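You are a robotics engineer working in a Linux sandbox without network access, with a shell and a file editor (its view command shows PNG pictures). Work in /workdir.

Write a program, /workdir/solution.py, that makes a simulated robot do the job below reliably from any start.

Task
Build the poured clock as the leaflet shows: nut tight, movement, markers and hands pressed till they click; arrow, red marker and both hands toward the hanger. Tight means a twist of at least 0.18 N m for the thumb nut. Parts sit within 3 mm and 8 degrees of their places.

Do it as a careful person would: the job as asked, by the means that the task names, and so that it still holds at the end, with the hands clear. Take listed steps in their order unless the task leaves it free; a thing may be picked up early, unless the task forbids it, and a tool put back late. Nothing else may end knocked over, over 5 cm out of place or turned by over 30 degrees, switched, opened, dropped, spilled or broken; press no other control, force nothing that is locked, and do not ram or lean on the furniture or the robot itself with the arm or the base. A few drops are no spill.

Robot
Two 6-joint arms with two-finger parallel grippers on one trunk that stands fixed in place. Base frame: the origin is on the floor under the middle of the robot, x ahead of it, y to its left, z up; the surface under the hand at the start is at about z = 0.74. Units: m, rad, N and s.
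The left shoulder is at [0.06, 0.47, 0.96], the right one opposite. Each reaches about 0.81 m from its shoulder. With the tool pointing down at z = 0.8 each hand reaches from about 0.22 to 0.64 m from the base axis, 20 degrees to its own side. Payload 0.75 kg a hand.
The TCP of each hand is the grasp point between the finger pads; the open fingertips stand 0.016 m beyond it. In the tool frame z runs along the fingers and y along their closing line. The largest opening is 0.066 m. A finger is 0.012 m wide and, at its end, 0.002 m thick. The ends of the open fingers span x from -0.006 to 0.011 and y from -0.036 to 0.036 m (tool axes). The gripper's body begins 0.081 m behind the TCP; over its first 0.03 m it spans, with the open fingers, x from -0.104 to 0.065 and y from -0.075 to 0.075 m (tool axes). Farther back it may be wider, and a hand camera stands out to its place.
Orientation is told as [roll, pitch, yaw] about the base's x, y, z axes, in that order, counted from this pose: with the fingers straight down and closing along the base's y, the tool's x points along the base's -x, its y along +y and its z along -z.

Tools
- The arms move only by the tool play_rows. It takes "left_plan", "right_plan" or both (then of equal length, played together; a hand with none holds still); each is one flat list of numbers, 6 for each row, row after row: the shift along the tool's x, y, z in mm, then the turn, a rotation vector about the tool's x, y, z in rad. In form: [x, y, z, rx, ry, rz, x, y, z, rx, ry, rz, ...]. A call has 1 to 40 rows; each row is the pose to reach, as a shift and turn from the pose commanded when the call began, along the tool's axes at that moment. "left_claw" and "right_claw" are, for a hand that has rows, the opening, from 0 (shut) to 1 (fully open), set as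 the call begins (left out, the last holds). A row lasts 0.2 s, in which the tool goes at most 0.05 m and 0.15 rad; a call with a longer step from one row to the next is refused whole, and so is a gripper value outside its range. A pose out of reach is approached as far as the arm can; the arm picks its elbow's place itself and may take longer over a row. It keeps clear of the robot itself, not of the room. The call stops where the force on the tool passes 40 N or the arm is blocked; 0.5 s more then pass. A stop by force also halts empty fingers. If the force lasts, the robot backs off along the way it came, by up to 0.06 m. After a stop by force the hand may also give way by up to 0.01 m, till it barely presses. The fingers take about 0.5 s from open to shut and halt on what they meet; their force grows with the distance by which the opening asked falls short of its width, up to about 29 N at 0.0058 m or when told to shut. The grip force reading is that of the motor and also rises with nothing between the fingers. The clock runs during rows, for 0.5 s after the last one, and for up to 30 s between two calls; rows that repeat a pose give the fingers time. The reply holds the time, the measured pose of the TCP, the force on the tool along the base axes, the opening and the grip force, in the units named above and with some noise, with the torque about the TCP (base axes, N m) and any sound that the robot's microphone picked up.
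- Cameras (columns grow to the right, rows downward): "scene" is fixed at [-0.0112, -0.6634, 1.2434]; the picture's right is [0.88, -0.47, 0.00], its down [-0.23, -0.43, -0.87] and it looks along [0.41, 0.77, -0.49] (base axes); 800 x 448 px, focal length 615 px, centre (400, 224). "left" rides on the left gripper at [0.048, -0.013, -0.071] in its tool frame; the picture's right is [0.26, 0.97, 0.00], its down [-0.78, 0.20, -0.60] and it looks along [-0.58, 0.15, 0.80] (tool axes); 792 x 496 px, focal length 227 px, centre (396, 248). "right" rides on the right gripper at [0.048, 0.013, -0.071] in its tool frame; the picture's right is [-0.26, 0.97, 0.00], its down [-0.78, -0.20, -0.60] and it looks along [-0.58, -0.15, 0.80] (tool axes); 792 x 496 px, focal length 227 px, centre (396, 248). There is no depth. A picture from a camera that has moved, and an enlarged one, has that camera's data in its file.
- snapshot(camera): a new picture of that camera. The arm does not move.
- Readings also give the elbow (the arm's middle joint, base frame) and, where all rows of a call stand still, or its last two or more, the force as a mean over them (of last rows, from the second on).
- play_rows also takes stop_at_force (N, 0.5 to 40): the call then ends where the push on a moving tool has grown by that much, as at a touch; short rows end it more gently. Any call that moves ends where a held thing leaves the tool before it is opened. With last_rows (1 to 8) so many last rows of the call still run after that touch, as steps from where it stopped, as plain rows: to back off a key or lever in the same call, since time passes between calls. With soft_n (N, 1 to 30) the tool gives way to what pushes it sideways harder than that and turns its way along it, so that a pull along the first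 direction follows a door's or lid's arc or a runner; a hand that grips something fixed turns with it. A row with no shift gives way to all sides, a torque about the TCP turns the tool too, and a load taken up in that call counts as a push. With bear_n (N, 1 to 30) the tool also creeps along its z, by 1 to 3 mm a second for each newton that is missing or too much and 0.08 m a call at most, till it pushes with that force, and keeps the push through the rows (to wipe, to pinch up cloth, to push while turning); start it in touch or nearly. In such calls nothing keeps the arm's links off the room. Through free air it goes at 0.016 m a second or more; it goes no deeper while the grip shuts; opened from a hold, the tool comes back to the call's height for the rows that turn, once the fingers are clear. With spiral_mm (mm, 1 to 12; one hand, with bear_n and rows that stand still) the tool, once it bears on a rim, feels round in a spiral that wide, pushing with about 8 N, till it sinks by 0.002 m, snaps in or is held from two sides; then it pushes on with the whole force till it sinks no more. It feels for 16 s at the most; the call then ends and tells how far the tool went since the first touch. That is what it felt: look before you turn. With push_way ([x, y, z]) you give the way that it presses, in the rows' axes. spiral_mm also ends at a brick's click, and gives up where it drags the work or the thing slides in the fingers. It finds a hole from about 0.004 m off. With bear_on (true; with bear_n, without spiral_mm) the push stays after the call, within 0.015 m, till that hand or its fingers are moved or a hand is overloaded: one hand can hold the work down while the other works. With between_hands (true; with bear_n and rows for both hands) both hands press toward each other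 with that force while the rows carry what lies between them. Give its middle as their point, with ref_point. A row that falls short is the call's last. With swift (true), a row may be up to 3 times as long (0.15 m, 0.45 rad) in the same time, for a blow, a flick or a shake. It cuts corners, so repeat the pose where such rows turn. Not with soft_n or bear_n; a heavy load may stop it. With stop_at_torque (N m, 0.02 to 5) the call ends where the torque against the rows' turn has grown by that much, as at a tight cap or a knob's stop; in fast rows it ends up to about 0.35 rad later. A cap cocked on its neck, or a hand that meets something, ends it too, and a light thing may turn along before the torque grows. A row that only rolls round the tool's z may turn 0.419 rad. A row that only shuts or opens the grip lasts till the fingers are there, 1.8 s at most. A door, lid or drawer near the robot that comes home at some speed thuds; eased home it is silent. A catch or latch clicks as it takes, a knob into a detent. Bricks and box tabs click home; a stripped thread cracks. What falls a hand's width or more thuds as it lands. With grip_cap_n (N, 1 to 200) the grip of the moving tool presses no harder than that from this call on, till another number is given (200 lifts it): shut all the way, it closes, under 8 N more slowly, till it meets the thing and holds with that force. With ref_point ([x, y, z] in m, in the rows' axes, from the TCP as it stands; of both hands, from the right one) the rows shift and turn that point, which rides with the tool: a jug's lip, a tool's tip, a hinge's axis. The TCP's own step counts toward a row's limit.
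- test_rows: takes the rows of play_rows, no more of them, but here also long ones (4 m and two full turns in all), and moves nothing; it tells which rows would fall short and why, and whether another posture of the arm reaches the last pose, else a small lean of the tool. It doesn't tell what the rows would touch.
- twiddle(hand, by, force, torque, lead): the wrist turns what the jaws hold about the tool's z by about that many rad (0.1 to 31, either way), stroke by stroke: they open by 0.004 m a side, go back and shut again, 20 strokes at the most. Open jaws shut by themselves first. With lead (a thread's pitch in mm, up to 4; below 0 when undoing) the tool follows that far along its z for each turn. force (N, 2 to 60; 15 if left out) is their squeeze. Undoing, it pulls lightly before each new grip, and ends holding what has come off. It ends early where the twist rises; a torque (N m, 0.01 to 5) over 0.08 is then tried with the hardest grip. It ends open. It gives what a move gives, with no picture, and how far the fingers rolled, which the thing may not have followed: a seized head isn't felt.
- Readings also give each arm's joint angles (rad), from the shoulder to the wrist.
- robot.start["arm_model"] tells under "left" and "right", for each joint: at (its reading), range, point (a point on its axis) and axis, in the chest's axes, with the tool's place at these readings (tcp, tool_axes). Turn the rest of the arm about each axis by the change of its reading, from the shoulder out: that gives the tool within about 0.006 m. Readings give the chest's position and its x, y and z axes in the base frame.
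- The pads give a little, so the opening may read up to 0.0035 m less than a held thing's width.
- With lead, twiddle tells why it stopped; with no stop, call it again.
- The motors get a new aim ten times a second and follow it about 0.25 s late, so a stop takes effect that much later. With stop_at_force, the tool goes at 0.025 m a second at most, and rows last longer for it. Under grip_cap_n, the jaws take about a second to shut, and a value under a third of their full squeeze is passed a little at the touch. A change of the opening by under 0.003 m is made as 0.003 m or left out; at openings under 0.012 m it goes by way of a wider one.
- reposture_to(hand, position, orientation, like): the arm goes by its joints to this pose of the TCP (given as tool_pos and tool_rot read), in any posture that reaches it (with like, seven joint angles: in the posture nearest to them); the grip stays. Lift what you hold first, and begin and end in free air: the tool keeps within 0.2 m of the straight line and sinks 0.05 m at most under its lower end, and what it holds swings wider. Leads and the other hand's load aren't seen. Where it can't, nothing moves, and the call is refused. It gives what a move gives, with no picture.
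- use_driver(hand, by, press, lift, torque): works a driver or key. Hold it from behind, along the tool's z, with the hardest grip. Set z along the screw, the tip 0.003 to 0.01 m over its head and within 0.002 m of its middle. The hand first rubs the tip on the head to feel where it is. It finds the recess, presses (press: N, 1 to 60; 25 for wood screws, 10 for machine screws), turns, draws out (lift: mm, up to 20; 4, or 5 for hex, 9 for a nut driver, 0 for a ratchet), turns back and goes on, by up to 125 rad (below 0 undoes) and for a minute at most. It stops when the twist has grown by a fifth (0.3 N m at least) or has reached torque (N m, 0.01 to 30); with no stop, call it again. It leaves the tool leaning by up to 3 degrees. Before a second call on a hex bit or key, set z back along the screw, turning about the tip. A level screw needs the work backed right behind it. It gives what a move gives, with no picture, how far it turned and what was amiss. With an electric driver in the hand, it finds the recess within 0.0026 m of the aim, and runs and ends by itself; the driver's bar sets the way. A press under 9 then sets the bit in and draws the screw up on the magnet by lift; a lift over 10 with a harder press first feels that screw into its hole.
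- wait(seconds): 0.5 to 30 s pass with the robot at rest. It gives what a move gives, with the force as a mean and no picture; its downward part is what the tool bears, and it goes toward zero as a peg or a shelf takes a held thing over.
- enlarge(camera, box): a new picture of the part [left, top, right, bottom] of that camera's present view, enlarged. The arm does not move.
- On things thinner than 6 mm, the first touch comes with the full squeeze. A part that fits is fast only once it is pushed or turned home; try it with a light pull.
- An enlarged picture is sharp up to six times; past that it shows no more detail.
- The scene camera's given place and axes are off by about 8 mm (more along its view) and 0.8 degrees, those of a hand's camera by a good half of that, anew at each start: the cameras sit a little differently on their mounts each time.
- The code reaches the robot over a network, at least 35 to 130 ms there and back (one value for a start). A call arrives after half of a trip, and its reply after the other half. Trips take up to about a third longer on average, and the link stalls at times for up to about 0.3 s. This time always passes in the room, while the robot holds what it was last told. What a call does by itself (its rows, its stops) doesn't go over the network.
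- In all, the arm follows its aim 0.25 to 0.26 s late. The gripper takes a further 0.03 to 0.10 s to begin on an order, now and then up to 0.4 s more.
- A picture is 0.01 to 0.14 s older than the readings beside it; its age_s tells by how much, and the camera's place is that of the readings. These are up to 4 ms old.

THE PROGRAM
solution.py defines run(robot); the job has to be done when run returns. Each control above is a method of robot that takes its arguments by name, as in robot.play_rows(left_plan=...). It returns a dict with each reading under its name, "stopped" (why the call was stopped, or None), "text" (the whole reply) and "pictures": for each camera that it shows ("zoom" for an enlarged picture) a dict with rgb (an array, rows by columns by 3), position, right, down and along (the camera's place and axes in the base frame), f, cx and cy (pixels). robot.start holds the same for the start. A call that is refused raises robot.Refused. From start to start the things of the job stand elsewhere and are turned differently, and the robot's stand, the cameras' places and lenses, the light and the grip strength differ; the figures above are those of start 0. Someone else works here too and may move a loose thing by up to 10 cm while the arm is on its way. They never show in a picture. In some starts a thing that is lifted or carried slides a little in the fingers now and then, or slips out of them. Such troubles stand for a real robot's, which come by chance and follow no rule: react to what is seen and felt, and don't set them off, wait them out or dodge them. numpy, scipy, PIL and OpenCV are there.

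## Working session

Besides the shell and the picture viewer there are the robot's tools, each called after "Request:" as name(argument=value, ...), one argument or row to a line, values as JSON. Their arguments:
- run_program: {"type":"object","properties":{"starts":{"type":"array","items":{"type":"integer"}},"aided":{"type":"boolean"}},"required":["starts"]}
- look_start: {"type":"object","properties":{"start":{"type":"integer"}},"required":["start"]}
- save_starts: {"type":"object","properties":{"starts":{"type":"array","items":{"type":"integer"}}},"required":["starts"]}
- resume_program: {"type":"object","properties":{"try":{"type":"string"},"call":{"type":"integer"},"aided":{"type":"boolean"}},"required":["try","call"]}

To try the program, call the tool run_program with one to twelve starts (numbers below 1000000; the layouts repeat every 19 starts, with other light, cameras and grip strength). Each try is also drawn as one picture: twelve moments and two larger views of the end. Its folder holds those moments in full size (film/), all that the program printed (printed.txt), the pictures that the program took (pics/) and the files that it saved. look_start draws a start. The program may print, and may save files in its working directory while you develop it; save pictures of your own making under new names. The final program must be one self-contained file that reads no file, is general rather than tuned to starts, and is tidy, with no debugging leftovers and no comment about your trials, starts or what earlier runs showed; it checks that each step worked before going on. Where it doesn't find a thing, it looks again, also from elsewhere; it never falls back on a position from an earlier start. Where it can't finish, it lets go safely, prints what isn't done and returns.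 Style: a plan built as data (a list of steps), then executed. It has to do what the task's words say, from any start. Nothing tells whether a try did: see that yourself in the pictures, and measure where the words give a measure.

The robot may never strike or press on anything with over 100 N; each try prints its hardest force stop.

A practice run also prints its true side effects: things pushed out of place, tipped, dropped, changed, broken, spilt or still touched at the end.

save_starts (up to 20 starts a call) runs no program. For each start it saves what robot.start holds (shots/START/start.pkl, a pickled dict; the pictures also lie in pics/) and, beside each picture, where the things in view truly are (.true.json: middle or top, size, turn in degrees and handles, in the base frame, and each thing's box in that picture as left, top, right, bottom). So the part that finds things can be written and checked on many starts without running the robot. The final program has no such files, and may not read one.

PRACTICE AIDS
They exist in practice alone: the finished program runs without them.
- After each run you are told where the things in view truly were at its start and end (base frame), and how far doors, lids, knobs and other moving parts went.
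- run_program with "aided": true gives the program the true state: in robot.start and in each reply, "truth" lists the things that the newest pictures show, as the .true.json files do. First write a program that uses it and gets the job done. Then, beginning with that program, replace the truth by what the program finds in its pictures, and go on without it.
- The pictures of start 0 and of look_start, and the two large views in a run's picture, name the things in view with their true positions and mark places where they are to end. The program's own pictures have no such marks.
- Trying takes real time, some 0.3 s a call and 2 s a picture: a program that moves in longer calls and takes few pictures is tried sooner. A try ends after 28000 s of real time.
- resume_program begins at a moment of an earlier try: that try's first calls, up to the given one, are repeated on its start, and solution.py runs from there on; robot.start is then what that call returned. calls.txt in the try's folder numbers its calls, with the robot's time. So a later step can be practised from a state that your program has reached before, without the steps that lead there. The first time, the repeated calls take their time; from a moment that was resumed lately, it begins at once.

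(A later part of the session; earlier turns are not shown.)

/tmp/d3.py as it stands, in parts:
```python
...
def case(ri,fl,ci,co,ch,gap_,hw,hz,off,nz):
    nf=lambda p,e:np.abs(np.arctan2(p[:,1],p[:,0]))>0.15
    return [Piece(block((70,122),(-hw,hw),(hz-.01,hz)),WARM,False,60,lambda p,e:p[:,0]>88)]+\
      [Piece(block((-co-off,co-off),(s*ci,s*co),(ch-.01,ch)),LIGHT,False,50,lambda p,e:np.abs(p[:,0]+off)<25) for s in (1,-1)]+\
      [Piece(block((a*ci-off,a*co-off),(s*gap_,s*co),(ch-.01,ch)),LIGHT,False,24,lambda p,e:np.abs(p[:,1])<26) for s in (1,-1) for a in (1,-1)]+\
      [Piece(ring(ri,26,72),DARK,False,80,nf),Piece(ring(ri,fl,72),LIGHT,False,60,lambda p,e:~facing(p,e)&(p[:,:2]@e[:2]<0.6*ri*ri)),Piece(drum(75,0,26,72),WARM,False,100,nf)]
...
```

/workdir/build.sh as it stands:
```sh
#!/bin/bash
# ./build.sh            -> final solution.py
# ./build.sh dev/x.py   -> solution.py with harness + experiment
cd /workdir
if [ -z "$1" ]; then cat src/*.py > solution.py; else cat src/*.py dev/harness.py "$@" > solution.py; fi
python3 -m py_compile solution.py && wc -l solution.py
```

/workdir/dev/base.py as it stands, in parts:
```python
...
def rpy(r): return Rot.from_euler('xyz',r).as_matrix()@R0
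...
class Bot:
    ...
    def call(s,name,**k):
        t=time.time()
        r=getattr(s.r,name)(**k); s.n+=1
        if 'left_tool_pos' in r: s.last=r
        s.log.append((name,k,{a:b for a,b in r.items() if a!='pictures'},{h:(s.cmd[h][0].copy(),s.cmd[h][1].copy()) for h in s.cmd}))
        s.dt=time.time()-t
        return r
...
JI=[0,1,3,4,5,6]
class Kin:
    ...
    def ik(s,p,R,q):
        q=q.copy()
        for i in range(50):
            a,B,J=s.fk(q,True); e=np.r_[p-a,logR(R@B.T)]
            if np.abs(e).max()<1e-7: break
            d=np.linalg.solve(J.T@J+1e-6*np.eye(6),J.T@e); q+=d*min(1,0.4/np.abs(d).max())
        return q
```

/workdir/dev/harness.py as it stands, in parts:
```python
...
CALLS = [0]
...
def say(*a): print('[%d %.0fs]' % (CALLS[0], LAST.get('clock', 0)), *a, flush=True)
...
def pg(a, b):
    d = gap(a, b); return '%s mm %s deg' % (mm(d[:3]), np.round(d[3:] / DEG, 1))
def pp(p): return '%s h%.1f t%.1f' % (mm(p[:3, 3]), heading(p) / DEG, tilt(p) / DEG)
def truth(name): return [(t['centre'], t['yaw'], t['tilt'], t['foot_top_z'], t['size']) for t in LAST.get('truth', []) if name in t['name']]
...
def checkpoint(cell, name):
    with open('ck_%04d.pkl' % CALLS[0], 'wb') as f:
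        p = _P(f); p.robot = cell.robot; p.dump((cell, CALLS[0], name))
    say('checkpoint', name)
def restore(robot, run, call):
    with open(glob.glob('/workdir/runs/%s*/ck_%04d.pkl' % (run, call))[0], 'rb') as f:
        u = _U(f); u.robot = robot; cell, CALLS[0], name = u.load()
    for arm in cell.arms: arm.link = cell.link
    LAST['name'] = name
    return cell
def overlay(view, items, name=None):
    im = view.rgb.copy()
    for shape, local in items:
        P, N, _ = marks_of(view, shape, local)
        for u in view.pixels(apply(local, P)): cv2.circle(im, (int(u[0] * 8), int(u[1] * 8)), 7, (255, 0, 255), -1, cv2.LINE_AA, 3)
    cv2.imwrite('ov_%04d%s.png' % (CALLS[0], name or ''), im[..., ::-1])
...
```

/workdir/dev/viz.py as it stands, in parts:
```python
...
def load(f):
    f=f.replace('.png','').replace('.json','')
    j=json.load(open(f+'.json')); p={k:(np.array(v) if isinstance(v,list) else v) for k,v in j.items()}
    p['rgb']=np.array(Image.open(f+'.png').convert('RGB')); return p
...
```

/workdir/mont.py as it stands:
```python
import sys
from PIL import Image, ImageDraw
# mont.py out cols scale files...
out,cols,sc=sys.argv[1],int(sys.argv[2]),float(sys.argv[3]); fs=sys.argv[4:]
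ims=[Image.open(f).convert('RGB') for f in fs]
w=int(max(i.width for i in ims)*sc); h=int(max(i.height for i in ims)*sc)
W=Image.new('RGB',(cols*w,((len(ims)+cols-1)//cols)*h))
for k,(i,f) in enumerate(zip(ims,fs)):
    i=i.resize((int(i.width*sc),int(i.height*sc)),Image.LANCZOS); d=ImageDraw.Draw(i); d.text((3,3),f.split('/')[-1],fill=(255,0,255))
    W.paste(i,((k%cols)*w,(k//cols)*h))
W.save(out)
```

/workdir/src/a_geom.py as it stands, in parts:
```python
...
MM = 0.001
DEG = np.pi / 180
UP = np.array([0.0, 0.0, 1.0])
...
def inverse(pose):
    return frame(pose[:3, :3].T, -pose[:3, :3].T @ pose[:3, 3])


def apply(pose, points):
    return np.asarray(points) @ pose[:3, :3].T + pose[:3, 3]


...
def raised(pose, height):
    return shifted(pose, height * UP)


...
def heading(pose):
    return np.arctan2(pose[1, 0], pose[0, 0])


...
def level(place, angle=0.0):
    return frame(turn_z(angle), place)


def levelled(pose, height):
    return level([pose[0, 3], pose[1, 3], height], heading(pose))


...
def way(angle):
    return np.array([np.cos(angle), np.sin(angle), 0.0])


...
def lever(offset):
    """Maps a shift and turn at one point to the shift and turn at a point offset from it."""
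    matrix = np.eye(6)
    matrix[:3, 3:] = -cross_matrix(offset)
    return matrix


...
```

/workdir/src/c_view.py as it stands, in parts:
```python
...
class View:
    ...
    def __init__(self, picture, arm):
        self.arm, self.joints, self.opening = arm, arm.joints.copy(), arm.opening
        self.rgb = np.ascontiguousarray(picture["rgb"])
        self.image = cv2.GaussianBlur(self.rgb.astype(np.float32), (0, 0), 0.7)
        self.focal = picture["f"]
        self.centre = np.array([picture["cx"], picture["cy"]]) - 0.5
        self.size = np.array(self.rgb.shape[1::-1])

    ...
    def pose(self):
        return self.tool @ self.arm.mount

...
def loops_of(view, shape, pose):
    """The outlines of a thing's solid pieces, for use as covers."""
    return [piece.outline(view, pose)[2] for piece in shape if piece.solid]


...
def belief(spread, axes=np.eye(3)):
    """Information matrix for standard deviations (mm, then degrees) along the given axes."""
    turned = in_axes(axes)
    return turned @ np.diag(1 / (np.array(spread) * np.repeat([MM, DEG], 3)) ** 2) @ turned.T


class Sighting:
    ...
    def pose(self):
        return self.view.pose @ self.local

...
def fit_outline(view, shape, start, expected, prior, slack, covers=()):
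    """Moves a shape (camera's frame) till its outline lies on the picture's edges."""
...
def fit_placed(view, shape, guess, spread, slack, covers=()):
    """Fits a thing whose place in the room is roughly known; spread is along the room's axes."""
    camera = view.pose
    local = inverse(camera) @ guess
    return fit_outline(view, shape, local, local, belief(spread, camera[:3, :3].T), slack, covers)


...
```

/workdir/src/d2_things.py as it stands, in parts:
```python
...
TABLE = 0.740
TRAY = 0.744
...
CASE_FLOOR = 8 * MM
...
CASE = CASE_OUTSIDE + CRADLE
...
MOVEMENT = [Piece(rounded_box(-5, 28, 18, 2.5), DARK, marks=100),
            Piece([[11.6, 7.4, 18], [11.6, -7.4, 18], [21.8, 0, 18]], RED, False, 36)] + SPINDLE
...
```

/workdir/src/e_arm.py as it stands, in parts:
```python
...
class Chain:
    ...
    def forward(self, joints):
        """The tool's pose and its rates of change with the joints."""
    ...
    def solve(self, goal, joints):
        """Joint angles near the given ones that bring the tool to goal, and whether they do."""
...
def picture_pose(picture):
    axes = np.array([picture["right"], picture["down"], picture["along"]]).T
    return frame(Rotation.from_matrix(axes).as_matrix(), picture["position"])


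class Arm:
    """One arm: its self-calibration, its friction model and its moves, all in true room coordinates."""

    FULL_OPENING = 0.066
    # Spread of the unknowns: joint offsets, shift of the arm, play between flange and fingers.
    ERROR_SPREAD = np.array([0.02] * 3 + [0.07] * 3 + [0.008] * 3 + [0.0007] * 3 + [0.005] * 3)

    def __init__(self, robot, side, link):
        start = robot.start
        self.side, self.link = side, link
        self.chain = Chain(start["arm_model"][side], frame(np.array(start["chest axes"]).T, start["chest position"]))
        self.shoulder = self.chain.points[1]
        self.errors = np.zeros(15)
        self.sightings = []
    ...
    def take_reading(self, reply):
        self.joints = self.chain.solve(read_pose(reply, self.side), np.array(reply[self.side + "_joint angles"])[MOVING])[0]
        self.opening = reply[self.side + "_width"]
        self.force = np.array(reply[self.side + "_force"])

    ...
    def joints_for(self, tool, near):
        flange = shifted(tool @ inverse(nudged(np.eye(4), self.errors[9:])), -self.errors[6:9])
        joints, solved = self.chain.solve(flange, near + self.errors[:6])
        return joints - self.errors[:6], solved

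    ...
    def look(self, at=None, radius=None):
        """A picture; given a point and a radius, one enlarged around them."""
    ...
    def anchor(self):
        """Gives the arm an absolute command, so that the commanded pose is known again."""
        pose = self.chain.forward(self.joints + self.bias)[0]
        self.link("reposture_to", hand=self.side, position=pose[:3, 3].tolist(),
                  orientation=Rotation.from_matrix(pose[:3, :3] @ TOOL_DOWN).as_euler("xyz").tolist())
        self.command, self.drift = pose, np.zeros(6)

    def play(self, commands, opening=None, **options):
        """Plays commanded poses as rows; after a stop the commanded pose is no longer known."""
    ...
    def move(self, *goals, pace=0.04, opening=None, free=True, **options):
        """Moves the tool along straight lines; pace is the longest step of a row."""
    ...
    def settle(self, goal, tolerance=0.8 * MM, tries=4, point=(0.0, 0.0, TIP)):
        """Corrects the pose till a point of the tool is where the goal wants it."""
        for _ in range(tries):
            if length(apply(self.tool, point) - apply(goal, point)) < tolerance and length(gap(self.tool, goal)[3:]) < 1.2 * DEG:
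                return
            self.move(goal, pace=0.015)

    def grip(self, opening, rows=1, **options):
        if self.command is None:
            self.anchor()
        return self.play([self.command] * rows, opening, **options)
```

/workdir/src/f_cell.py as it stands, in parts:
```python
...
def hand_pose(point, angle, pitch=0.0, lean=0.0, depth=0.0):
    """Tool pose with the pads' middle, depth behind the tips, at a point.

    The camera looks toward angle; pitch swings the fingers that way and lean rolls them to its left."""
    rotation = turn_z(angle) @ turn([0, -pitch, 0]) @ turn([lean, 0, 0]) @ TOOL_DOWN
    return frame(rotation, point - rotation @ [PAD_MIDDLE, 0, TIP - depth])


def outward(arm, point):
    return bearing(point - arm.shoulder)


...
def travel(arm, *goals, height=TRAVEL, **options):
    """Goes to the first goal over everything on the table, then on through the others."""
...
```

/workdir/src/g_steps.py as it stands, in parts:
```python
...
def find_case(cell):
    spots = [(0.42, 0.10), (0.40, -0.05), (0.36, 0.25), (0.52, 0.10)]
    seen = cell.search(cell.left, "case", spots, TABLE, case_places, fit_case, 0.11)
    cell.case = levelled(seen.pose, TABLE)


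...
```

Request:
run_program(
  starts=[0],
  aided=true,
)

```text
start 0: the program ran to its end; ended at 50 s after 41 calls; force stops 0; side effects: none; picture: runs/010_start0/film.png
truly, at the start (base frame, m): clock case middle [0.391, 0.11, 0.753], turned -78.0 degrees; poured dial middle [0.447, 0.381, 0.792], turned -81.0 degrees; rubber washer middle [0.442, -0.126, 0.754], turned 89.0 degrees; clock movement middle [0.291, 0.356, 0.771], turned -81.0 degrees; thumb nut middle [0.496, -0.149, 0.748], turned -31.0 degrees; twelve marker middle [0.285, -0.224, 0.75], turned 89.0 degrees; hour marker middle [0.334, -0.277, 0.75], turned 89.0 degrees; hour marker middle [0.287, -0.12, 0.75], turned 89.0 degrees; quarter marker middle [0.336, -0.173, 0.75], turned 89.0 degrees; hour marker middle [0.385, -0.226, 0.75], turned 89.0 degrees; hour marker middle [0.284, -0.276, 0.75], turned 89.0 degrees; quarter marker middle [0.387, -0.122, 0.75], turned 89.0 degrees; hour marker middle [0.286, -0.172, 0.75], turned 89.0 degrees; hour marker middle [0.335, -0.225, 0.75], turned 89.0 degrees; quarter marker middle [0.384, -0.278, 0.75], turned 89.0 degrees; hour marker middle [0.337, -0.121, 0.75], turned 89.0 degrees
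truly, at the end (base frame, m): clock case middle [0.439, 0.056, 0.753], turned -73.0 degrees; poured dial middle [0.447, 0.381, 0.792], turned -81.0 degrees; rubber washer middle [0.442, -0.126, 0.754], turned 89.0 degrees; clock movement middle [0.291, 0.356, 0.771], turned -81.0 degrees; thumb nut middle [0.496, -0.149, 0.748], turned -31.0 degrees; twelve marker middle [0.285, -0.224, 0.75], turned 89.0 degrees; hour marker middle [0.334, -0.277, 0.75], turned 89.0 degrees; hour marker middle [0.287, -0.12, 0.75], turned 89.0 degrees; quarter marker middle [0.336, -0.173, 0.75], turned 89.0 degrees; hour marker middle [0.385, -0.226, 0.75], turned 89.0 degrees; hour marker middle [0.284, -0.276, 0.75], turned 89.0 degrees; quarter marker middle [0.387, -0.122, 0.75], turned 89.0 degrees; hour marker middle [0.286, -0.172, 0.75], turned 89.0 degrees; hour marker middle [0.335, -0.225, 0.75], turned 89.0 degrees; quarter marker middle [0.384, -0.278, 0.75], turned 89.0 degrees; hour marker middle [0.337, -0.121, 0.75], turned 89.0 degrees
[15 24s] [ 0.0003 -0.0037 -0.0062  0.0465  0.0485 -0.1013  0.      0.     -0.0019  0.0006 -0.      0.0002 -0.0002  0.0001  0.0005] [438.8 374.1 796. ] h8.5 t0.0 [([0.447, 0.381, 0.792], -81.0, 0, [0.784, 0.801], [0.2, 0.2, 0.017])]
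[19 28s] [354.1  98.2 740. ] h10.9 t0.0 [([0.391, 0.11, 0.753], -78.0, 0, [0.74, 0.766], [0.15, 0.197, 0.026])]
[25 34s] [287.2 350.9 744. ] h8.6 t0.0 [([0.291, 0.356, 0.771], -81.0, 0, [0.744, 0.797], [0.056, 0.056, 0.054])] [-0.0014 -0.014  -0.0037 -0.0017 -0.0057 -0.0049] [0.0045 0.0103 0.011  0.0026 0.0023 0.0064]
[25 34s] checkpoint found
[26 37s] [-0.9  1.8 -2.8] mm [ 0.4  0.4 -0.5] deg
[27 38s] [ 0.5  1.  -1.2] mm [ 0.1 -0.2 -0.3] deg
[31 41s] [ 0.2 -0.4  0. ] mm [-0.  -0.1  0. ] deg
[32 42s] clock: 41.9
left_tool_pos: [0.4203, 0.1403, 0.7673]
left_tool_rot: [0.036, -0.032, -0.832]
left_force: [1.8, -2.3, -1.3]
left_mean force: [2.16, -3.2, -1.06]
left_ft_torque: [-0.06, -0.09, 0.03]
left_width: 0.0
left_gripper_force: 22.7
left_joint angles: [0.756, 0.716, 0.0, 1.501, -0.045, 0.892, -0.049]
left_elbow: [0.236, 0.304, 1.1469]
right_tool_pos: [0.3274, -0.4273, 0.9656]
right_tool_rot: [0.003, 0.009, 0.169]
right_force: [-1.8, 0.5, 0.4]
right_mean force: [-0.77, 0.22, 0.13]
right_ft_torque: [0.0, 0.0, -0.02]
right_width: 0.0661
right_gripper_force: 0.0
right_joint angles: [0.155, -0.229, 0.0, 2.142, 0.003, 1.239, -0.016]
right_elbow: [0.05, -0.4718, 1.2659]
left joints allow a turn about the tool's z of: [2.967, -2.967]
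chest position: [-0.0, 0.0002, 0.96]
chest axes: [[1.0, 0.0, 0.0], [0.0, 1.0, 0.0], [0.0, 0.0, 1.0]]
[34 44s] [-0.3  0.2  3.3] mm [ 0.2  0.2 -0.2] deg [ 5.7 -4.2 -4.4]
[41 50s] [401.9  41.8 740. ] h15.8 t0.0 [([0.439, 0.056, 0.753], -73.0, 0, [0.74, 0.766], [0.15, 0.197, 0.026])]
[41 50s] end; real 123 s
```

```bash
cd /workdir && cat runs/010_start0/calls.txt | cut -c1-150 | sed -n 15,45p; ls runs/010_start0/pics/*.png | xargs -n1 basename | tr '\n' ' '; python3 - <<'E'
import pickle
for n,name,a,r in pickle.load(open('/workdir/runs/010_start0/log.pkl','rb')):
    t=[x['centre'] for x in r.get('truth',[]) if 'case' in x['name']]
    if t: print(n,name,r.get('clock'),t)
E
```

```text
15 24.1 s enlarge
16 26.9 s play_rows
17 26.9 s snapshot
18 27.9 s play_rows
19 27.9 s enlarge
20 30.4 s play_rows
21 30.4 s snapshot
22 32.2 s play_rows
23 32.3 s enlarge
24 34.0 s play_rows
25 34.1 s enlarge
26 36.8 s play_rows
27 37.9 s play_rows
28 38.7 s play_rows
29 39.5 s play_rows
30 40.2 s play_rows
31 41.0 s play_rows
32 41.9 s play_rows
33 42.0 s snapshot
34 44.5 s play_rows
35 44.6 s snapshot
36 45.5 s play_rows
37 46.6 s play_rows
38 49.2 s play_rows
39 49.2 s snapshot
40 50.2 s play_rows
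41 50.2 s enlarge
000_left.png 000_right.png 000_scene.png 006_left.png 008_zoom.png 010_zoom.png 013_zoom.png 016_zoom.png 018_zoom.png 021_left.png 023_zoom.png 025_left.png 028_zoom.png 030_zoom.png 039_left.png 042_left.png 046_left.png 049_zoom.png 1 reposture_to 1.1 [[0.391, 0.11, 0.753]]
2 play_rows 3.4 [[0.391, 0.11, 0.753]]
3 reposture_to 4.2 [[0.391, 0.11, 0.753]]
4 play_rows 6.7 [[0.391, 0.11, 0.753]]
5 snapshot None [[0.391, 0.11, 0.753]]
6 play_rows 7.6 [[0.391, 0.11, 0.753]]
7 enlarge None [[0.391, 0.11, 0.753]]
8 play_rows 9.4 [[0.391, 0.11, 0.753]]
9 enlarge None [[0.391, 0.11, 0.753]]
10 play_rows 13.4 [[0.391, 0.11, 0.753]]
11 enlarge None [[0.391, 0.11, 0.753]]
12 play_rows 19.8 [[0.391, 0.11, 0.753]]
13 enlarge None [[0.391, 0.11, 0.753]]
14 play_rows 24.1 [[0.391, 0.11, 0.753]]
15 enlarge None [[0.391, 0.11, 0.753]]
16 play_rows 26.9 [[0.391, 0.11, 0.753]]
17 snapshot None [[0.391, 0.11, 0.753]]
18 play_rows 27.9 [[0.391, 0.11, 0.753]]
19 enlarge None [[0.391, 0.11, 0.753]]
20 play_rows 30.4 [[0.391, 0.11, 0.753]]
21 snapshot None [[0.391, 0.11, 0.753]]
22 play_rows 32.2 [[0.391, 0.11, 0.753]]
23 enlarge None [[0.391, 0.11, 0.753]]
24 play_rows 34.0 [[0.391, 0.11, 0.753]]
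25 enlarge None [[0.391, 0.11, 0.753]]
26 play_rows 36.8 [[0.412, 0.084, 0.753]]
27 play_rows 37.9 [[0.439, 0.056, 0.753]]
28 play_rows 38.7 [[0.439, 0.056, 0.753]]
29 play_rows 39.5 [[0.439, 0.056, 0.753]]
30 play_rows 40.2 [[0.439, 0.056, 0.753]]
31 play_rows 41.0 [[0.439, 0.056, 0.753]]
32 play_rows 41.9 [[0.439, 0.056, 0.753]]
33 snapshot None [[0.439, 0.056, 0.753]]
34 play_rows 44.5 [[0.439, 0.056, 0.753]]
35 snapshot None [[0.439, 0.056, 0.753]]
36 play_rows 45.5 [[0.439, 0.056, 0.753]]
37 play_rows 46.6 [[0.439, 0.056, 0.753]]
38 play_rows 49.2 [[0.439, 0.056, 0.753]]
39 snapshot None [[0.439, 0.056, 0.753]]
40 play_rows 50.2 [[0.439, 0.056, 0.753]]
41 enlarge None [[0.439, 0.056, 0.753]]
```

View /workdir/runs/010_start0/film.png

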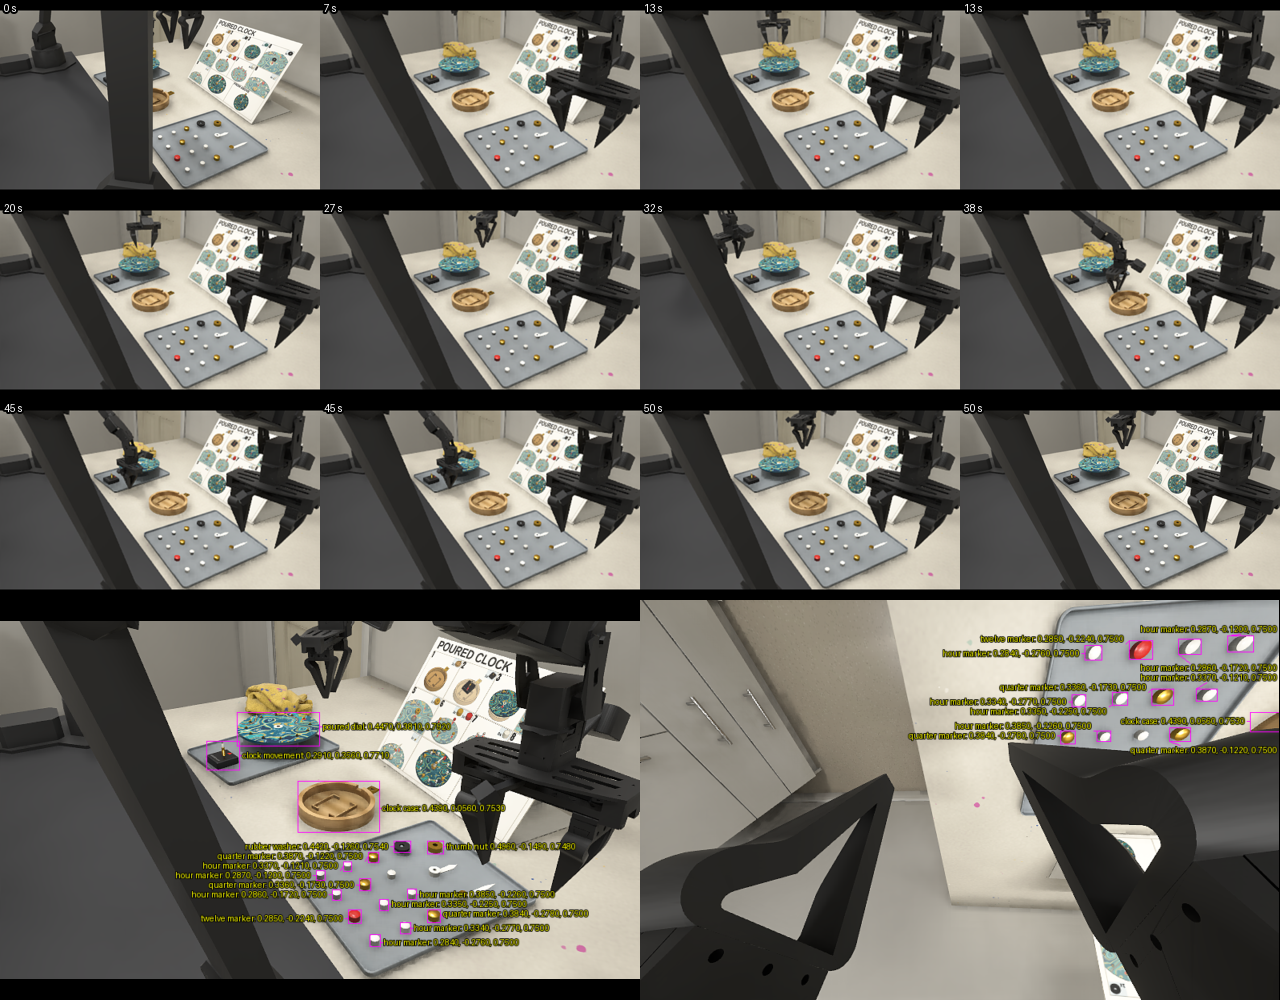

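```bash
cd /workdir
python3 - <<'E'
s=open('/workdir/src/c_view.py').read()
s=s.replace('''        self.arm, self.joints, self.opening = arm, arm.joints.copy(), arm.opening
''','''        self.arm, self.opening = arm, arm.opening
        self.joints = arm.chain.solve(picture_pose(picture) @ inverse(arm.nominal_mount), arm.joints)[0]
''')
open('/workdir/src/c_view.py','w').write(s)
s=open('/workdir/dev/harness.py').read()
s=s.replace('''    for arm in cell.arms: arm.link = cell.link
''','''    for arm in cell.arms:
        arm.link = cell.link
        if arm.side + '_tool_pos' in robot.start: arm.take_reading(robot.start)
    if now: CALLS[0] = now
    if now:
        for arm in cell.arms: arm.command = None
''').replace("def restore(robot, run, call):","def restore(robot, run, call, now=None):")
s=s.replace("def overlay(",'''def brief(r, side='left'):
    keep = [l for l in r['text'].split('\\n') if not l.startswith(('left_', 'right_', 'chest', 'clock', 'left joints', 'right joints', 'truth'))]
    return 'F%s T%s w%.1f g%.0f %s' % (r[side + '_force'], r[side + '_ft_torque'], r[side + '_width'] / MM, r[side + '_gripper_force'], ' | '.join(keep)[:400])
def overlay(''')
open('/workdir/dev/harness.py','w').write(s)
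s=open('/workdir/src/e_arm.py').read()
s=s.replace('''    def grip(self''','''    def lean(self, pose, force, point):
        """The commanded pose that makes a point of the tool push with a force while it stays at a pose."""
        joints = self.joints_for(pose, self.joints)[0]
        rates = (lever(pose[:3, :3] @ point) @ self.chain.forward(joints + self.errors[:6])[1])[:3]
        bend = rates.T @ force / self.STIFFNESS
        return self.chain.forward(joints + self.bias + bend + self.band * np.tanh(bend / 0.004))[0]

    def grip(self''').replace('''    FULL_OPENING = 0.066
''','''    FULL_OPENING = 0.066
    STIFFNESS = np.array([43, 265, 227, 10.4, 37, 10.4])
''')
open('/workdir/src/e_arm.py','w').write(s)
E
cat > dev/x2.py <<'E'
def experiment(robot):
    cell = restore(robot, '010', 25, 40); arm = cell.left
    find_case(cell)
    c = cell.case[:3, 3]; a = outward(arm, c)
    g = hand_pose(c + 0.0705 * way(a + np.pi / 2) + 0.012 * UP, a)
    travel(arm, raised(g, 0.04), opening=0.035); say(pg(raised(g, 0.04), arm.tool))
    arm.move(g, pace=0.015); say(pg(g, arm.tool))
    r = arm.grip(0); say(brief(r)); arm.look()
    held = inverse(cell.case) @ arm.tool
    goal = level([0.33, 0.13, TABLE], heading(cell.case) + 60 * DEG) @ held
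    r = arm.move(raised(arm.tool, 0.002), raised(goal, 0.002), pace=0.02, free=False); say(pg(goal, arm.tool), brief(r)); arm.look()
    arm.grip(0.035); arm.move(raised(arm.tool, 0.06))
    find_case(cell); say(pp(cell.case), truth('case'))
    # movement
    m = cell.movement
    def grasp(m): return hand_pose(apply(m, [-5 * MM, 0, 5 * MM]), heading(m) - np.pi / 2)
    travel(arm, raised(grasp(m), 0.06), opening=0.066)
    v = arm.look(m[:3, 3] + 0.02 * UP, 0.05); s = fit_placed(v, MOVEMENT, m, [3, 3, 1, .3, .3, 3], 3 * MM); overlay(v, [(MOVEMENT, s.local)]); say(s.quality, pg(m, s.pose))
    m = levelled(s.pose, TRAY); g = grasp(m)
    arm.move(raised(g, 0.018)); arm.settle(raised(g, 0.018), 1.5 * MM); arm.move(g, pace=0.012); say(pg(g, arm.tool))
    r = arm.grip(0); say(brief(r), pg(g, arm.tool))
    held = inverse(arm.tool) @ m
    def in_hand(v, held):
        local = inverse(arm.mount) @ held
        return fit_outline(v, MOVEMENT, local, local, belief([2, 2, 2, 2, 2, 3]), 3 * MM)
    r = arm.move(raised(arm.tool, 0.03)); say(brief(r))
    v = arm.look(); s = in_hand(v, held); overlay(v, [(MOVEMENT, s.local)]); say(s.quality, s.count, pg(held, s.in_hand)); held = s.in_hand
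    seat = lambda: raised(cell.case, CASE_FLOOR)
    travel(arm, raised(seat(), 0.025) @ inverse(held))
    for h in (0.010, 0.010):
        v = arm.look(); s = in_hand(v, held); held = s.in_hand
        c = fit_placed(v, CASE, cell.case, [3, 3, 1, .3, .3, 2], 2.5 * MM, loops_of(v, MOVEMENT, s.local)); overlay(v, [(MOVEMENT, s.local), (CASE, c.local)])
        say(s.quality, c.quality, pg(cell.case, c.pose), 'part:', pg(seat(), s.pose)); cell.case = levelled(c.pose, TABLE)
        goal = raised(seat(), h) @ inverse(held); arm.move(goal, pace=0.012); arm.settle(goal, 0.6 * MM); say(pg(seat(), arm.tool @ held))
    checkpoint(cell, 'over'); pickle.dump(held, open('held.pkl', 'wb'))
    goal = seat() @ inverse(held)
    r = arm.move(goal, pace=0.004, free=False); say(pg(seat(), arm.tool @ held), brief(r))
    for f in (5, 10, 15, 20, 25):
        r = arm.play([arm.lean(goal, -f * UP, held[:3, 3])] * 3); say(f, pg(seat(), arm.tool @ held), brief(r))
    v = arm.look(); s = in_hand(v, held); say(pg(held, s.in_hand), truth('movement'), truth('case'))
    r = arm.play([arm.lean(arm.tool, 0 * UP, held[:3, 3])] * 2); arm.grip(0.066); arm.move(raised(arm.tool, 0.06)); arm.look()
E
./build.sh dev/x2.py
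```

```text
1222 solution.py
```

Request:
resume_program(
  try="010_start0",
  call=40,
  aided=true,
)

```text
start 0: the program ran to its end; ended at 96 s after 49 calls; force stops 0; side effects: none; picture: runs/011_start0/film.png
truly, at the start (base frame, m): clock case middle [0.391, 0.11, 0.753], turned -78.0 degrees; poured dial middle [0.447, 0.381, 0.792], turned -81.0 degrees; rubber washer middle [0.442, -0.126, 0.754], turned 89.0 degrees; clock movement middle [0.291, 0.356, 0.771], turned -81.0 degrees; thumb nut middle [0.496, -0.149, 0.748], turned -31.0 degrees; twelve marker middle [0.285, -0.224, 0.75], turned 89.0 degrees; hour marker middle [0.334, -0.277, 0.75], turned 89.0 degrees; hour marker middle [0.287, -0.12, 0.75], turned 89.0 degrees; quarter marker middle [0.336, -0.173, 0.75], turned 89.0 degrees; hour marker middle [0.385, -0.226, 0.75], turned 89.0 degrees; hour marker middle [0.284, -0.276, 0.75], turned 89.0 degrees; quarter marker middle [0.387, -0.122, 0.75], turned 89.0 degrees; hour marker middle [0.286, -0.172, 0.75], turned 89.0 degrees; hour marker middle [0.335, -0.225, 0.75], turned 89.0 degrees; quarter marker middle [0.384, -0.278, 0.75], turned 89.0 degrees; hour marker middle [0.337, -0.121, 0.75], turned 89.0 degrees
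truly, at the end (base frame, m): clock case middle [0.35, 0.161, 0.753], turned -11.0 degrees; poured dial middle [0.445, 0.384, 0.792], turned -82.0 degrees; rubber washer middle [0.442, -0.126, 0.754], turned 89.0 degrees; clock movement middle [0.346, 0.133, 0.778], turned -11.0 degrees; thumb nut middle [0.496, -0.149, 0.748], turned -31.0 degrees; twelve marker middle [0.285, -0.224, 0.75], turned 89.0 degrees; hour marker middle [0.334, -0.277, 0.75], turned 89.0 degrees; hour marker middle [0.287, -0.12, 0.75], turned 89.0 degrees; quarter marker middle [0.336, -0.173, 0.75], turned 89.0 degrees; hour marker middle [0.385, -0.226, 0.75], turned 89.0 degrees; hour marker middle [0.284, -0.276, 0.75], turned 89.0 degrees; quarter marker middle [0.387, -0.122, 0.75], turned 89.0 degrees; hour marker middle [0.286, -0.172, 0.75], turned 89.0 degrees; hour marker middle [0.335, -0.225, 0.75], turned 89.0 degrees; quarter marker middle [0.384, -0.278, 0.75], turned 89.0 degrees; hour marker middle [0.337, -0.121, 0.75], turned 89.0 degrees
[46 55s] [1.9 2.1 2.3] mm [-0.2 -0.2 -0.1] deg
[47 56s] [1.6 3.3 2.6] mm [-0.1 -0.2 -0. ] deg
[48 57s] F[-4.1, 3.7, 4.0] T[-0.17, 0.0, -0.21] w7.5 g29 
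[50 60s] [ 0.6 -2.2  1.8] mm [-0.1 -0.3 -0.6] deg F[6.4, -6.6, -5.4] T[0.09, 0.05, -0.15] w7.2 g29 
[57 66s] [332.7 132.  740. ] h78.8 t0.0 [([0.35, 0.162, 0.753], -11.0, 0, [0.74, 0.766], [0.15, 0.197, 0.026])]
[59 68s] 0.3793103448275862 [-1.   1.5 -0.7] mm [ 0.  -0.  -1.1] deg
[62 71s] [-0.1 -0.2  1. ] mm [ 0.  -0.2  0. ] deg
[63 73s] F[2.3, 0.1, 7.2] T[0.09, 0.07, -0.02] w54.8 g29  [-0.1 -0.2  0.6] mm [ 0.  -0.2  0. ] deg
[64 73s] F[-1.2, 1.5, -3.8] T[-0.06, 0.01, -0.02] w54.8 g29 
[65 73s] 0.5 96 [ 1.1 -0.5  0.4] mm [ 1.9 -0.4  0.3] deg
[67 78s] 0.4947916666666667 0.8333333333333334 [ 1.3 -0.2 -0.1] mm [ 0.1 -0.   0.2] deg part: [-1.9  2.2 19.8] mm [ 1.5 -1.7  0.6] deg
[72 82s] [-0.1  0.2  9.5] mm [-0.   0.1  0.1] deg
[73 82s] 0.515625 0.8031914893617021 [0.2 0.3 0.1] mm [ 0.1 -0.  -0.1] deg part: [0.2 0.3 9.5] mm [-0.  -0.6  0.5] deg
[78 86s] [-0.9  1.3  7.6] mm [0.3 0.  0.1] deg
[78 86s] checkpoint over
[79 87s] [ 0.9 -1.1  3.4] mm [-0.3  0.1  0. ] deg F[-5.7, 8.5, 8.2] T[0.04, 0.43, -0.04] w54.8 g29 
[80 88s] 5 [ 1.9 -0.9  0.8] mm [-0.2 -0.   0.2] deg F[-0.9, 0.3, 7.4] T[-0.05, 0.25, 0.0] w55.1 g29 
[81 90s] 10 [ 2.1 -1.   0.5] mm [-0.3 -0.2  0.2] deg F[0.4, -0.2, 13.8] T[-0.28, 0.04, -0.04] w54.8 g29 
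[82 91s] 15 [ 2.1 -1.   0.4] mm [-0.3 -0.2  0.2] deg F[0.0, 1.1, 20.5] T[-0.2, 0.21, -0.02] w54.8 g30 
[83 92s] 20 [ 2.1 -1.   0.3] mm [-0.3 -0.2  0.2] deg F[-0.5, 2.0, 22.3] T[-0.37, 0.24, 0.14] w54.8 g29 
[84 93s] 25 [ 2.  -0.8  0.4] mm [-0.3 -0.2  0.2] deg F[0.9, -1.6, 28.2] T[-0.08, 0.48, 0.11] w55.1 g29 
[85 93s] [-1.2 -0.3  0.2] mm [ 0.4  0.6 -0.2] deg [([0.346, 0.133, 0.778], -10.0, 7, [0.748, 0.808], [0.056, 0.056, 0.054])] [([0.35, 0.161, 0.753], -11.0, 0, [0.74, 0.766], [0.15, 0.197, 0.026])]
[89 96s] end; real 133 s
```

```bash
cd /workdir
cat dev/e5.py; cat > /tmp/k.py <<'E'
exec(open('/workdir/dev/base.py').read())
st=pickle.load(open('/workdir/shots/0/start.pkl','rb'))
log=pickle.load(open(f'/workdir/runs/008_start0/log.pkl','rb'))
h='right'; K=Kin(st['arm_model'][h]); pc=pq=None
for name,k,r,cmd in log:
    q=K.ik(np.array(r[h+'_tool_pos']),rpy(r[h+'_tool_rot']),np.array(r[h+'_joint angles'])[JI]); c=K.ik(*cmd[h],q)
    if pc is not None: print(name[:4],len(k.get('right_plan',[]))//6,'dc',np.round((c-pc)*1e3,1),'dq',np.round((q-pq)*1e3,1),'c-q',np.round((c-q)*1e3,1))
    pc,pq=c,q
E
python3 /tmp/k.py | head -70
```

```text
def run(robot):
    b=Bot(robot); K={h:Kin(robot.start['arm_model'][h]) for h in b.cmd}; Q={}
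    for h,p in (('right',[0.33,-0.05,0.82]),('left',[0.40,0.2,0.82])):
        b.call('reposture_to',hand=h,position=p,orientation=[0,0,0]); b.cmd[h]=(np.array(p),R0)
        Q[h]=K[h].ik(*b.cmd[h],np.array(b.last[h+'_joint angles'])[JI])
    def to(d,n=1):
        k={}
        for h in K:
            P=K[h].fk(Q[h]+d*.001*np.array([1,-1,1,1,-1,1])); k[h+'_plan']=b.rows(h,[P]*n); b.cmd[h]=P
        b.call('play_rows',**k)
    for d in list(range(-60,1,30))+list(range(3,40,3))+list(range(36,-30,-3))+list(range(-24,40,6)): to(d)
    for i in range(4): b.call('wait',seconds=1)
    for d in (0,40,0,40,0,40,0,40): to(d)
    for d in (0,40,0,40,0,40,0,40): to(d,4)
    b.save()
repo 0 dc [ 128.6  583.9  -26.5    1.5 -574.6  130.4] dq [-0.2  2.2 -3.   1.2 -0.8 -0.8] c-q [  4.5  -6.8 -18.4   0.4   2.7   7.5]
play 1 dc [-60.  60. -60. -60.  60. -60.] dq [-60.4  65.6 -70.  -56.8  66.  -48.5] c-q [  4.9 -12.4  -8.4  -2.8  -3.3  -4. ]
play 1 dc [ 30. -30.  30.  30. -30.  30.] dq [ 28.2  -4.5  16.7  26.1 -21.3  13.8] c-q [  6.7 -37.8   4.9   1.1 -12.   12.2]
play 1 dc [ 30. -30.  30.  30. -30.  30.] dq [ 31.9 -42.1  44.4  30.1 -40.8  37.6] c-q [  4.8 -25.7  -9.5   1.1  -1.2   4.6]
play 1 dc [ 3. -3.  3.  3. -3.  3.] dq [ 1.2 -0.3  1.  -1.7 -1.7  5. ] c-q [  6.6 -28.4  -7.5   5.8  -2.4   2.5]
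play 1 dc [ 3. -3.  3.  3. -3.  3.] dq [ 5.2 -3.9  7.7  3.2 -8.   3.7] c-q [  4.4 -27.5 -12.2   5.6   2.6   1.8]
play 1 dc [ 3. -3.  3.  3. -3.  3.] dq [ 4.8 -0.5 -0.3  0.2  0.7  4.7] c-q [  2.6 -30.   -8.9   8.4  -1.1   0.1]
play 1 dc [ 3. -3.  3.  3. -3.  3.] dq [-0.2 -2.2  1.5 12.4 -3.2  0.8] c-q [  5.8 -30.8  -7.4  -1.   -0.9   2.3]
play 1 dc [ 3. -3.  3.  3. -3.  3.] dq [ 4.4 -2.7  1.2  2.8 -0.6  0.1] c-q [  4.4 -31.1  -5.7  -0.8  -3.3   5.2]
play 1 dc [ 3. -3.  3.  3. -3.  3.] dq [ 0.2 -1.5  2.4  1.3 -2.7  2.5] c-q [  7.2 -32.7  -5.1   0.9  -3.6   5.6]
play 1 dc [ 3. -3.  3.  3. -3.  3.] dq [ 4.3 -1.4  0.7  1.9 -1.9  3.4] c-q [  5.9 -34.3  -2.7   2.   -4.7   5.2]
play 1 dc [ 3. -3.  3.  3. -3.  3.] dq [ 2.6 -4.8  4.8  0.6 -4.6  4.4] c-q [  6.3 -32.5  -4.5   4.5  -3.2   3.8]
play 1 dc [ 3. -3.  3.  3. -3.  3.] dq [ 4.3 -1.6  4.5  3.1 -7.3  4.8] c-q [  4.9 -34.   -6.    4.3   1.1   2.1]
play 1 dc [ 3. -3.  3.  3. -3.  3.] dq [ 1.2 -3.5  4.1  9.1 -4.1  1.8] c-q [  6.7 -33.5  -7.1  -1.8   2.2   3.3]
play 1 dc [ 3. -3.  3.  3. -3.  3.] dq [ 1.9 -1.   1.1  1.2 -1.8 -0.7] c-q [  7.8 -35.5  -5.1   0.    1.1   7. ]
play 1 dc [ 3. -3.  3.  3. -3.  3.] dq [ 2.  -3.5  3.6 -0.2 -3.8  3. ] c-q [  8.8 -35.   -5.7   3.2   1.8   6.9]
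play 1 dc [ 3. -3.  3.  3. -3.  3.] dq [ 5.9 -2.7  2.1  1.2 -1.2  4.3] c-q [  6.  -35.3  -4.8   5.    0.1   5.7]
play 1 dc [-3.  3. -3. -3.  3. -3.] dq [-0.  -0.2 -0.1 -0.   0.2  0. ] c-q [  3.  -32.1  -7.8   2.    2.8   2.6]
play 1 dc [-3.  3. -3. -3.  3. -3.] dq [ 0.3  0.6 -1.5 -0.4  5.4  0.5] c-q [ -0.3 -29.7  -9.2  -0.6   0.5  -0.9]
play 1 dc [-3.  3. -3. -3.  3. -3.] dq [-0.4 -0.5  0.5  0.6 -0.8 -3.6] c-q [ -3.  -26.2 -12.8  -4.2   4.3  -0.2]
play 1 dc [-3.  3. -3. -3.  3. -3.] dq [-0.   0.9 -2.3 -7.3  2.3  1.5] c-q [ -5.9 -24.2 -13.5   0.1   5.   -4.8]
play 1 dc [-3.  3. -3. -3.  3. -3.] dq [-6.4 -0.5 -8.3  0.3 13.9 -8.3] c-q [ -2.6 -20.7  -8.2  -3.2  -5.9   0.5]
play 1 dc [-3.  3. -3. -3.  3. -3.] dq [-2.9 -1.4 -0.1 -0.8 -1.2 -2.5] c-q [ -2.6 -16.3 -11.1  -5.4  -1.7   0. ]
play 1 dc [-3.  3. -3. -3.  3. -3.] dq [-0.5  1.2 -7.3 -6.1  5.3 -0.5] c-q [ -5.1 -14.5  -6.8  -2.3  -4.   -2.5]
play 1 dc [-3.  3. -3. -3.  3. -3.] dq [-2.5  0.2 -0.3 -0.   0.2 -0.5] c-q [ -5.6 -11.7  -9.5  -5.2  -1.1  -5. ]
play 1 dc [-3.  3. -3. -3.  3. -3.] dq [-1.4  0.4 -0.3 -5.9  2.7  0.4] c-q [ -7.2  -9.1 -12.1  -2.4  -0.8  -8.4]
play 1 dc [-3.  3. -3. -3.  3. -3.] dq [-5.2  2.2  0.5  0.7  0.2 -5.5] c-q [ -5.1  -8.3 -15.6  -6.    2.   -5.9]
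play 1 dc [-3.  3. -3. -3.  3. -3.] dq [-0.7  4.4 -3.4 -7.6  2.1 -5.1] c-q [ -7.3  -9.7 -15.2  -1.5   2.9  -3.7]
play 1 dc [-3.  3. -3. -3.  3. -3.] dq [-6.8 -0.4  0.7 -0.1 -0.3 -6.8] c-q [ -3.5  -6.3 -18.8  -4.3   6.2   0. ]
play 1 dc [-3.  3. -3. -3.  3. -3.] dq [-0.8  5.5 -5.4 -6.2  4.8 -0.8] c-q [ -5.8  -8.8 -16.4  -1.1   4.5  -2.2]
play 1 dc [-3.  3. -3. -3.  3. -3.] dq [-4.9  0.5 -0.6  0.9  0.6 -2.3] c-q [ -3.9  -6.4 -18.8  -5.    6.8  -2.8]
play 1 dc [-3.  3. -3. -3.  3. -3.] dq [-0.2  2.8 -0.3 -6.9 -0.4  0.1] c-q [ -6.7  -6.2 -21.5  -1.1  10.3  -5.9]
play 1 dc [-3.  3. -3. -3.  3. -3.] dq [-6.8  4.1 -6.5  0.1  7.4 -9. ] c-q [ -2.8  -7.2 -18.   -4.2   5.9   0. ]
play 1 dc [-3.  3. -3. -3.  3. -3.] dq [-0.6  5.5 -6.1 -5.4  5.9 -2.1] c-q [ -5.3  -9.7 -14.9  -1.8   3.   -0.9]
play 1 dc [-3.  3. -3. -3.  3. -3.] dq [-1.9  1.7 -3.6  0.   1.9  0.1] c-q [ -6.4  -8.4 -14.3  -4.8   4.1  -4. ]
play 1 dc [-3.  3. -3. -3.  3. -3.] dq [-1.   0.4  0.4 -6.2  0.3  2. ] c-q [ -8.4  -5.8 -17.7  -1.5   6.8  -9. ]
play 1 dc [-3.  3. -3. -3.  3. -3.] dq [-3.9  5.6 -6.2 -4.5  9.9 -3.9] c-q [ -7.5  -8.5 -14.5   0.   -0.1  -8. ]
play 1 dc [-3.  3. -3. -3.  3. -3.] dq [ -5.4   1.9  -2.9  -0.5   0.8 -10.2] c-q [ -5.1  -7.4 -14.6  -2.5   2.1  -0.8]
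play 1 dc [-3.  3. -3. -3.  3. -3.] dq [-0.3  1.8 -1.  -5.1  2.1 -0.9] c-q [ -7.8  -6.2 -16.6  -0.3   2.9  -2.9]
play 1 dc [ 3. -3.  3.  3. -3.  3.] dq [ 0.3  0.9 -0.8 -1.3  1.6 -0.2] c-q [ -5.  -10.  -12.8   4.   -1.6   0.3]
play 1 dc [ 6. -6.  6.  6. -6.  6.] dq [-0.7 -0.3 -1.6  3.6 -2.1  6.7] c-q [  1.7 -15.8  -5.2   6.4  -5.5  -0.4]
play 1 dc [ 6. -6.  6.  6. -6.  6.] dq [  1.    0.6   0.7  13.6 -10.1  -0.3] c-q [  6.7 -22.4   0.1  -1.2  -1.4   5.9]
play 1 dc [ 6. -6.  6.  6. -6.  6.] dq [7.3 0.5 0.5 2.2 0.1 6.3] c-q [  5.4 -28.9   5.6   2.7  -7.6   5.6]
play 1 dc [ 6. -6.  6.  6. -6.  6.] dq [ 6.2 -1.3 12.   2.2 -9.6  7.2] c-q [  5.2 -33.7  -0.4   6.5  -4.    4.4]
play 1 dc [ 6. -6.  6.  6. -6.  6.] dq [ 3.2  0.1  1.6 12.4 -5.4  0.3] c-q [  7.9 -39.8   4.    0.1  -4.6  10.1]
play 1 dc [ 6. -6.  6.  6. -6.  6.] dq [ 8.2 -9.2  7.8  2.7 -5.7  7. ] c-q [  5.7 -36.6   2.2   3.4  -4.9   9. ]
play 1 dc [ 6. -6.  6.  6. -6.  6.] dq [ 8.1 -4.9  6.6  3.6 -6.1 17.4] c-q [  3.6 -37.8   1.6   5.8  -4.8  -2.4]
play 1 dc [ 6. -6.  6.  6. -6.  6.] dq [ 3.7 -6.   5.2 10.3 -4.4  0.8] c-q [  5.9 -37.8   2.4   1.5  -6.3   2.8]
play 1 dc [ 6. -6.  6.  6. -6.  6.] dq [ 9.6 -6.3  5.   1.2 -4.2  9.1] c-q [  2.3 -37.5   3.4   6.4  -8.1  -0.3]
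play 1 dc [ 6. -6.  6.  6. -6.  6.] dq [  1.4  -7.4  11.1  12.5 -10.2   0.3] c-q [  6.8 -36.2  -1.6  -0.1  -3.9   5.4]
wait 0 dc [-0.  0. -0.  0.  0. -0.] dq [ 2.8 -2.5  3.2 -1.3 -2.7  5.4] c-q [  4.  -33.6  -4.9   1.2  -1.2  -0. ]
wait 0 dc [-0.  0. -0. -0.  0.  0.] dq [ 0.2 -0.5  0.2 -0.   0.3  0.2] c-q [  3.8 -33.1  -5.1   1.2  -1.5  -0.2]
wait 0 dc [ 0.  0. -0. -0.  0.  0.] dq [ 0.4 -0.6  0.4 -0.   0.3 -1.6] c-q [  3.5 -32.5  -5.5   1.2  -1.8   1.4]
wait 0 dc [-0.  0. -0. -0.  0.  0.] dq [-0.2 -1.7  2.1  1.2 -2.1 -0.8] c-q [  3.7 -30.8  -7.6   0.    0.3   2.3]
play 1 dc [-36.  36. -36. -36.  36. -36.] dq [-30.4   7.6 -14.1 -29.4  27.1 -30.1] c-q [ -1.9  -2.4 -29.5  -6.6   9.2  -3.6]
play 1 dc [ 40. -40.  40.  40. -40.  40.] dq [ 35.3  -5.2  12.7  32.  -28.   30.7] c-q [  2.8 -37.2  -2.2   1.5  -2.8   5.7]
play 1 dc [-40.  40. -40. -40.  40. -40.] dq [-36.4   8.4 -21.2 -37.4  31.4 -28.2] c-q [ -0.8  -5.6 -21.   -1.2   5.8  -6.2]
play 1 dc [ 40. -40.  40.  40. -40.  40.] dq [ 32.7 -16.9  32.2  37.6 -36.1  25.3] c-q [  6.5 -28.7 -13.2   1.2   1.9   8.6]
play 1 dc [-40.  40. -40. -40.  40. -40.] dq [-35.4  15.1 -33.8 -37.7  39.5 -30.9] c-q [  1.8  -3.9 -19.3  -1.    2.4  -0.6]
play 1 dc [ 40. -40.  40.  40. -40.  40.] dq [ 37.4 -10.3  15.   35.9 -25.3  33.2] c-q [  4.5 -33.6   5.6   3.1 -12.3   6.2]
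play 1 dc [-40.  40. -40. -40.  40. -40.] dq [-37.8   9.3 -18.1 -37.1  31.  -32.1] c-q [  2.3  -2.9 -16.3   0.2  -3.3  -1.7]
play 1 dc [ 40. -40.  40.  40. -40.  40.] dq [ 41.9  -8.6  20.7  37.1 -34.3  34. ] c-q [  0.5 -34.2   3.    3.   -9.    4.3]
play 4 dc [-40.  40. -40. -40.  40. -40.] dq [-36.3   9.4 -20.6 -37.4  32.1 -30.4] c-q [ -3.2  -3.6 -16.4   0.4  -1.1  -5.3]
play 4 dc [ 40. -40.  40.  40. -40.  40.] dq [ 38.3 -10.2  30.5  33.6 -43.4  37.9] c-q [ -1.5 -33.4  -6.9   6.8   2.3  -3.2]
play 4 dc [-40.  40. -40. -40.  40. -40.] dq [-38.4  13.1 -24.9 -28.3  33.1 -39.5] c-q [ -3.1  -6.4 -22.1  -4.9   9.2  -3.6]
play 4 dc [ 40. -40.  40.  40. -40.  40.] dq [ 38.  -13.   21.   32.8 -28.2  38. ] c-q [ -1.1 -33.5  -3.1   2.3  -2.6  -1.7]
play 4 dc [-40.  40. -40. -40.  40. -40.] dq [-39.   11.  -21.4 -32.8  34.2 -41. ] c-q [ -2.1  -4.5 -21.6  -4.9   3.2  -0.6]
play 4 dc [ 40. -40.  40.  40. -40.  40.] dq [ 40.5  -9.1  21.2  32.2 -35.1  41.8] c-q [ -2.6 -35.4  -2.8   2.9  -1.8  -2.5]
play 4 dc [-40.  40. -40. -40.  40. -40.] dq [-38.3  16.7 -30.7 -35.1  37.5 -32.2] c-q [ -4.3 -12.1 -12.1  -2.    0.7 -10.2]
play 4 dc [ 40. -40.  40.  40. -40.  40.] dq [ 37.5 -20.5  40.9  37.  -46.4  28.2] c-q [ -1.8 -31.7 -13.    1.    7.2   1.6]
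```

```bash
cd /workdir
cat > dev/x3.py <<'E'
def experiment(robot):
    cell = restore(robot, '011', 78); arm = cell.left
    held = pickle.load(open('/workdir/runs/011_start0/held.pkl', 'rb'))
    seat = lambda: raised(cell.case, CASE_FLOOR)
    def in_hand(v, held):
        local = inverse(arm.mount) @ held
        return fit_outline(v, MOVEMENT, local, local, belief([2, 2, 2, 2, 2, 3]), 3 * MM)
    r = arm.play([arm.command] * 3, bear_n=15, spiral_mm=4); say(pg(seat(), arm.tool @ held), brief(r)); print({k: v for k, v in r.items() if k not in ('pictures', 'truth', 'text')})
    v = arm.look(); s = in_hand(v, held); say(pg(held, s.in_hand), truth('movement'), truth('case'))
    arm.command = None; arm.anchor(); say(pg(seat(), arm.tool @ held))
    goal = arm.tool
    for f in (5, 10, 15, 20, 25):
        r = arm.play([arm.lean(goal, -f * UP, held[:3, 3])] * 2); say(f, pg(seat(), arm.tool @ held), brief(r))
    v = arm.look(); s = in_hand(v, held); say(pg(held, s.in_hand), truth('movement'), truth('case'))
    r = arm.play([arm.lean(arm.tool, 0 * UP, held[:3, 3])] * 2); arm.grip(0.066); arm.move(raised(arm.tool, 0.06)); arm.look()
    checkpoint(cell, 'in')
E
./build.sh dev/x3.py; python3 mont.py pics/m.png 2 1.0 runs/011_start0/ov_00{59,65,67,73}.png
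```

```text
1197 solution.py
```

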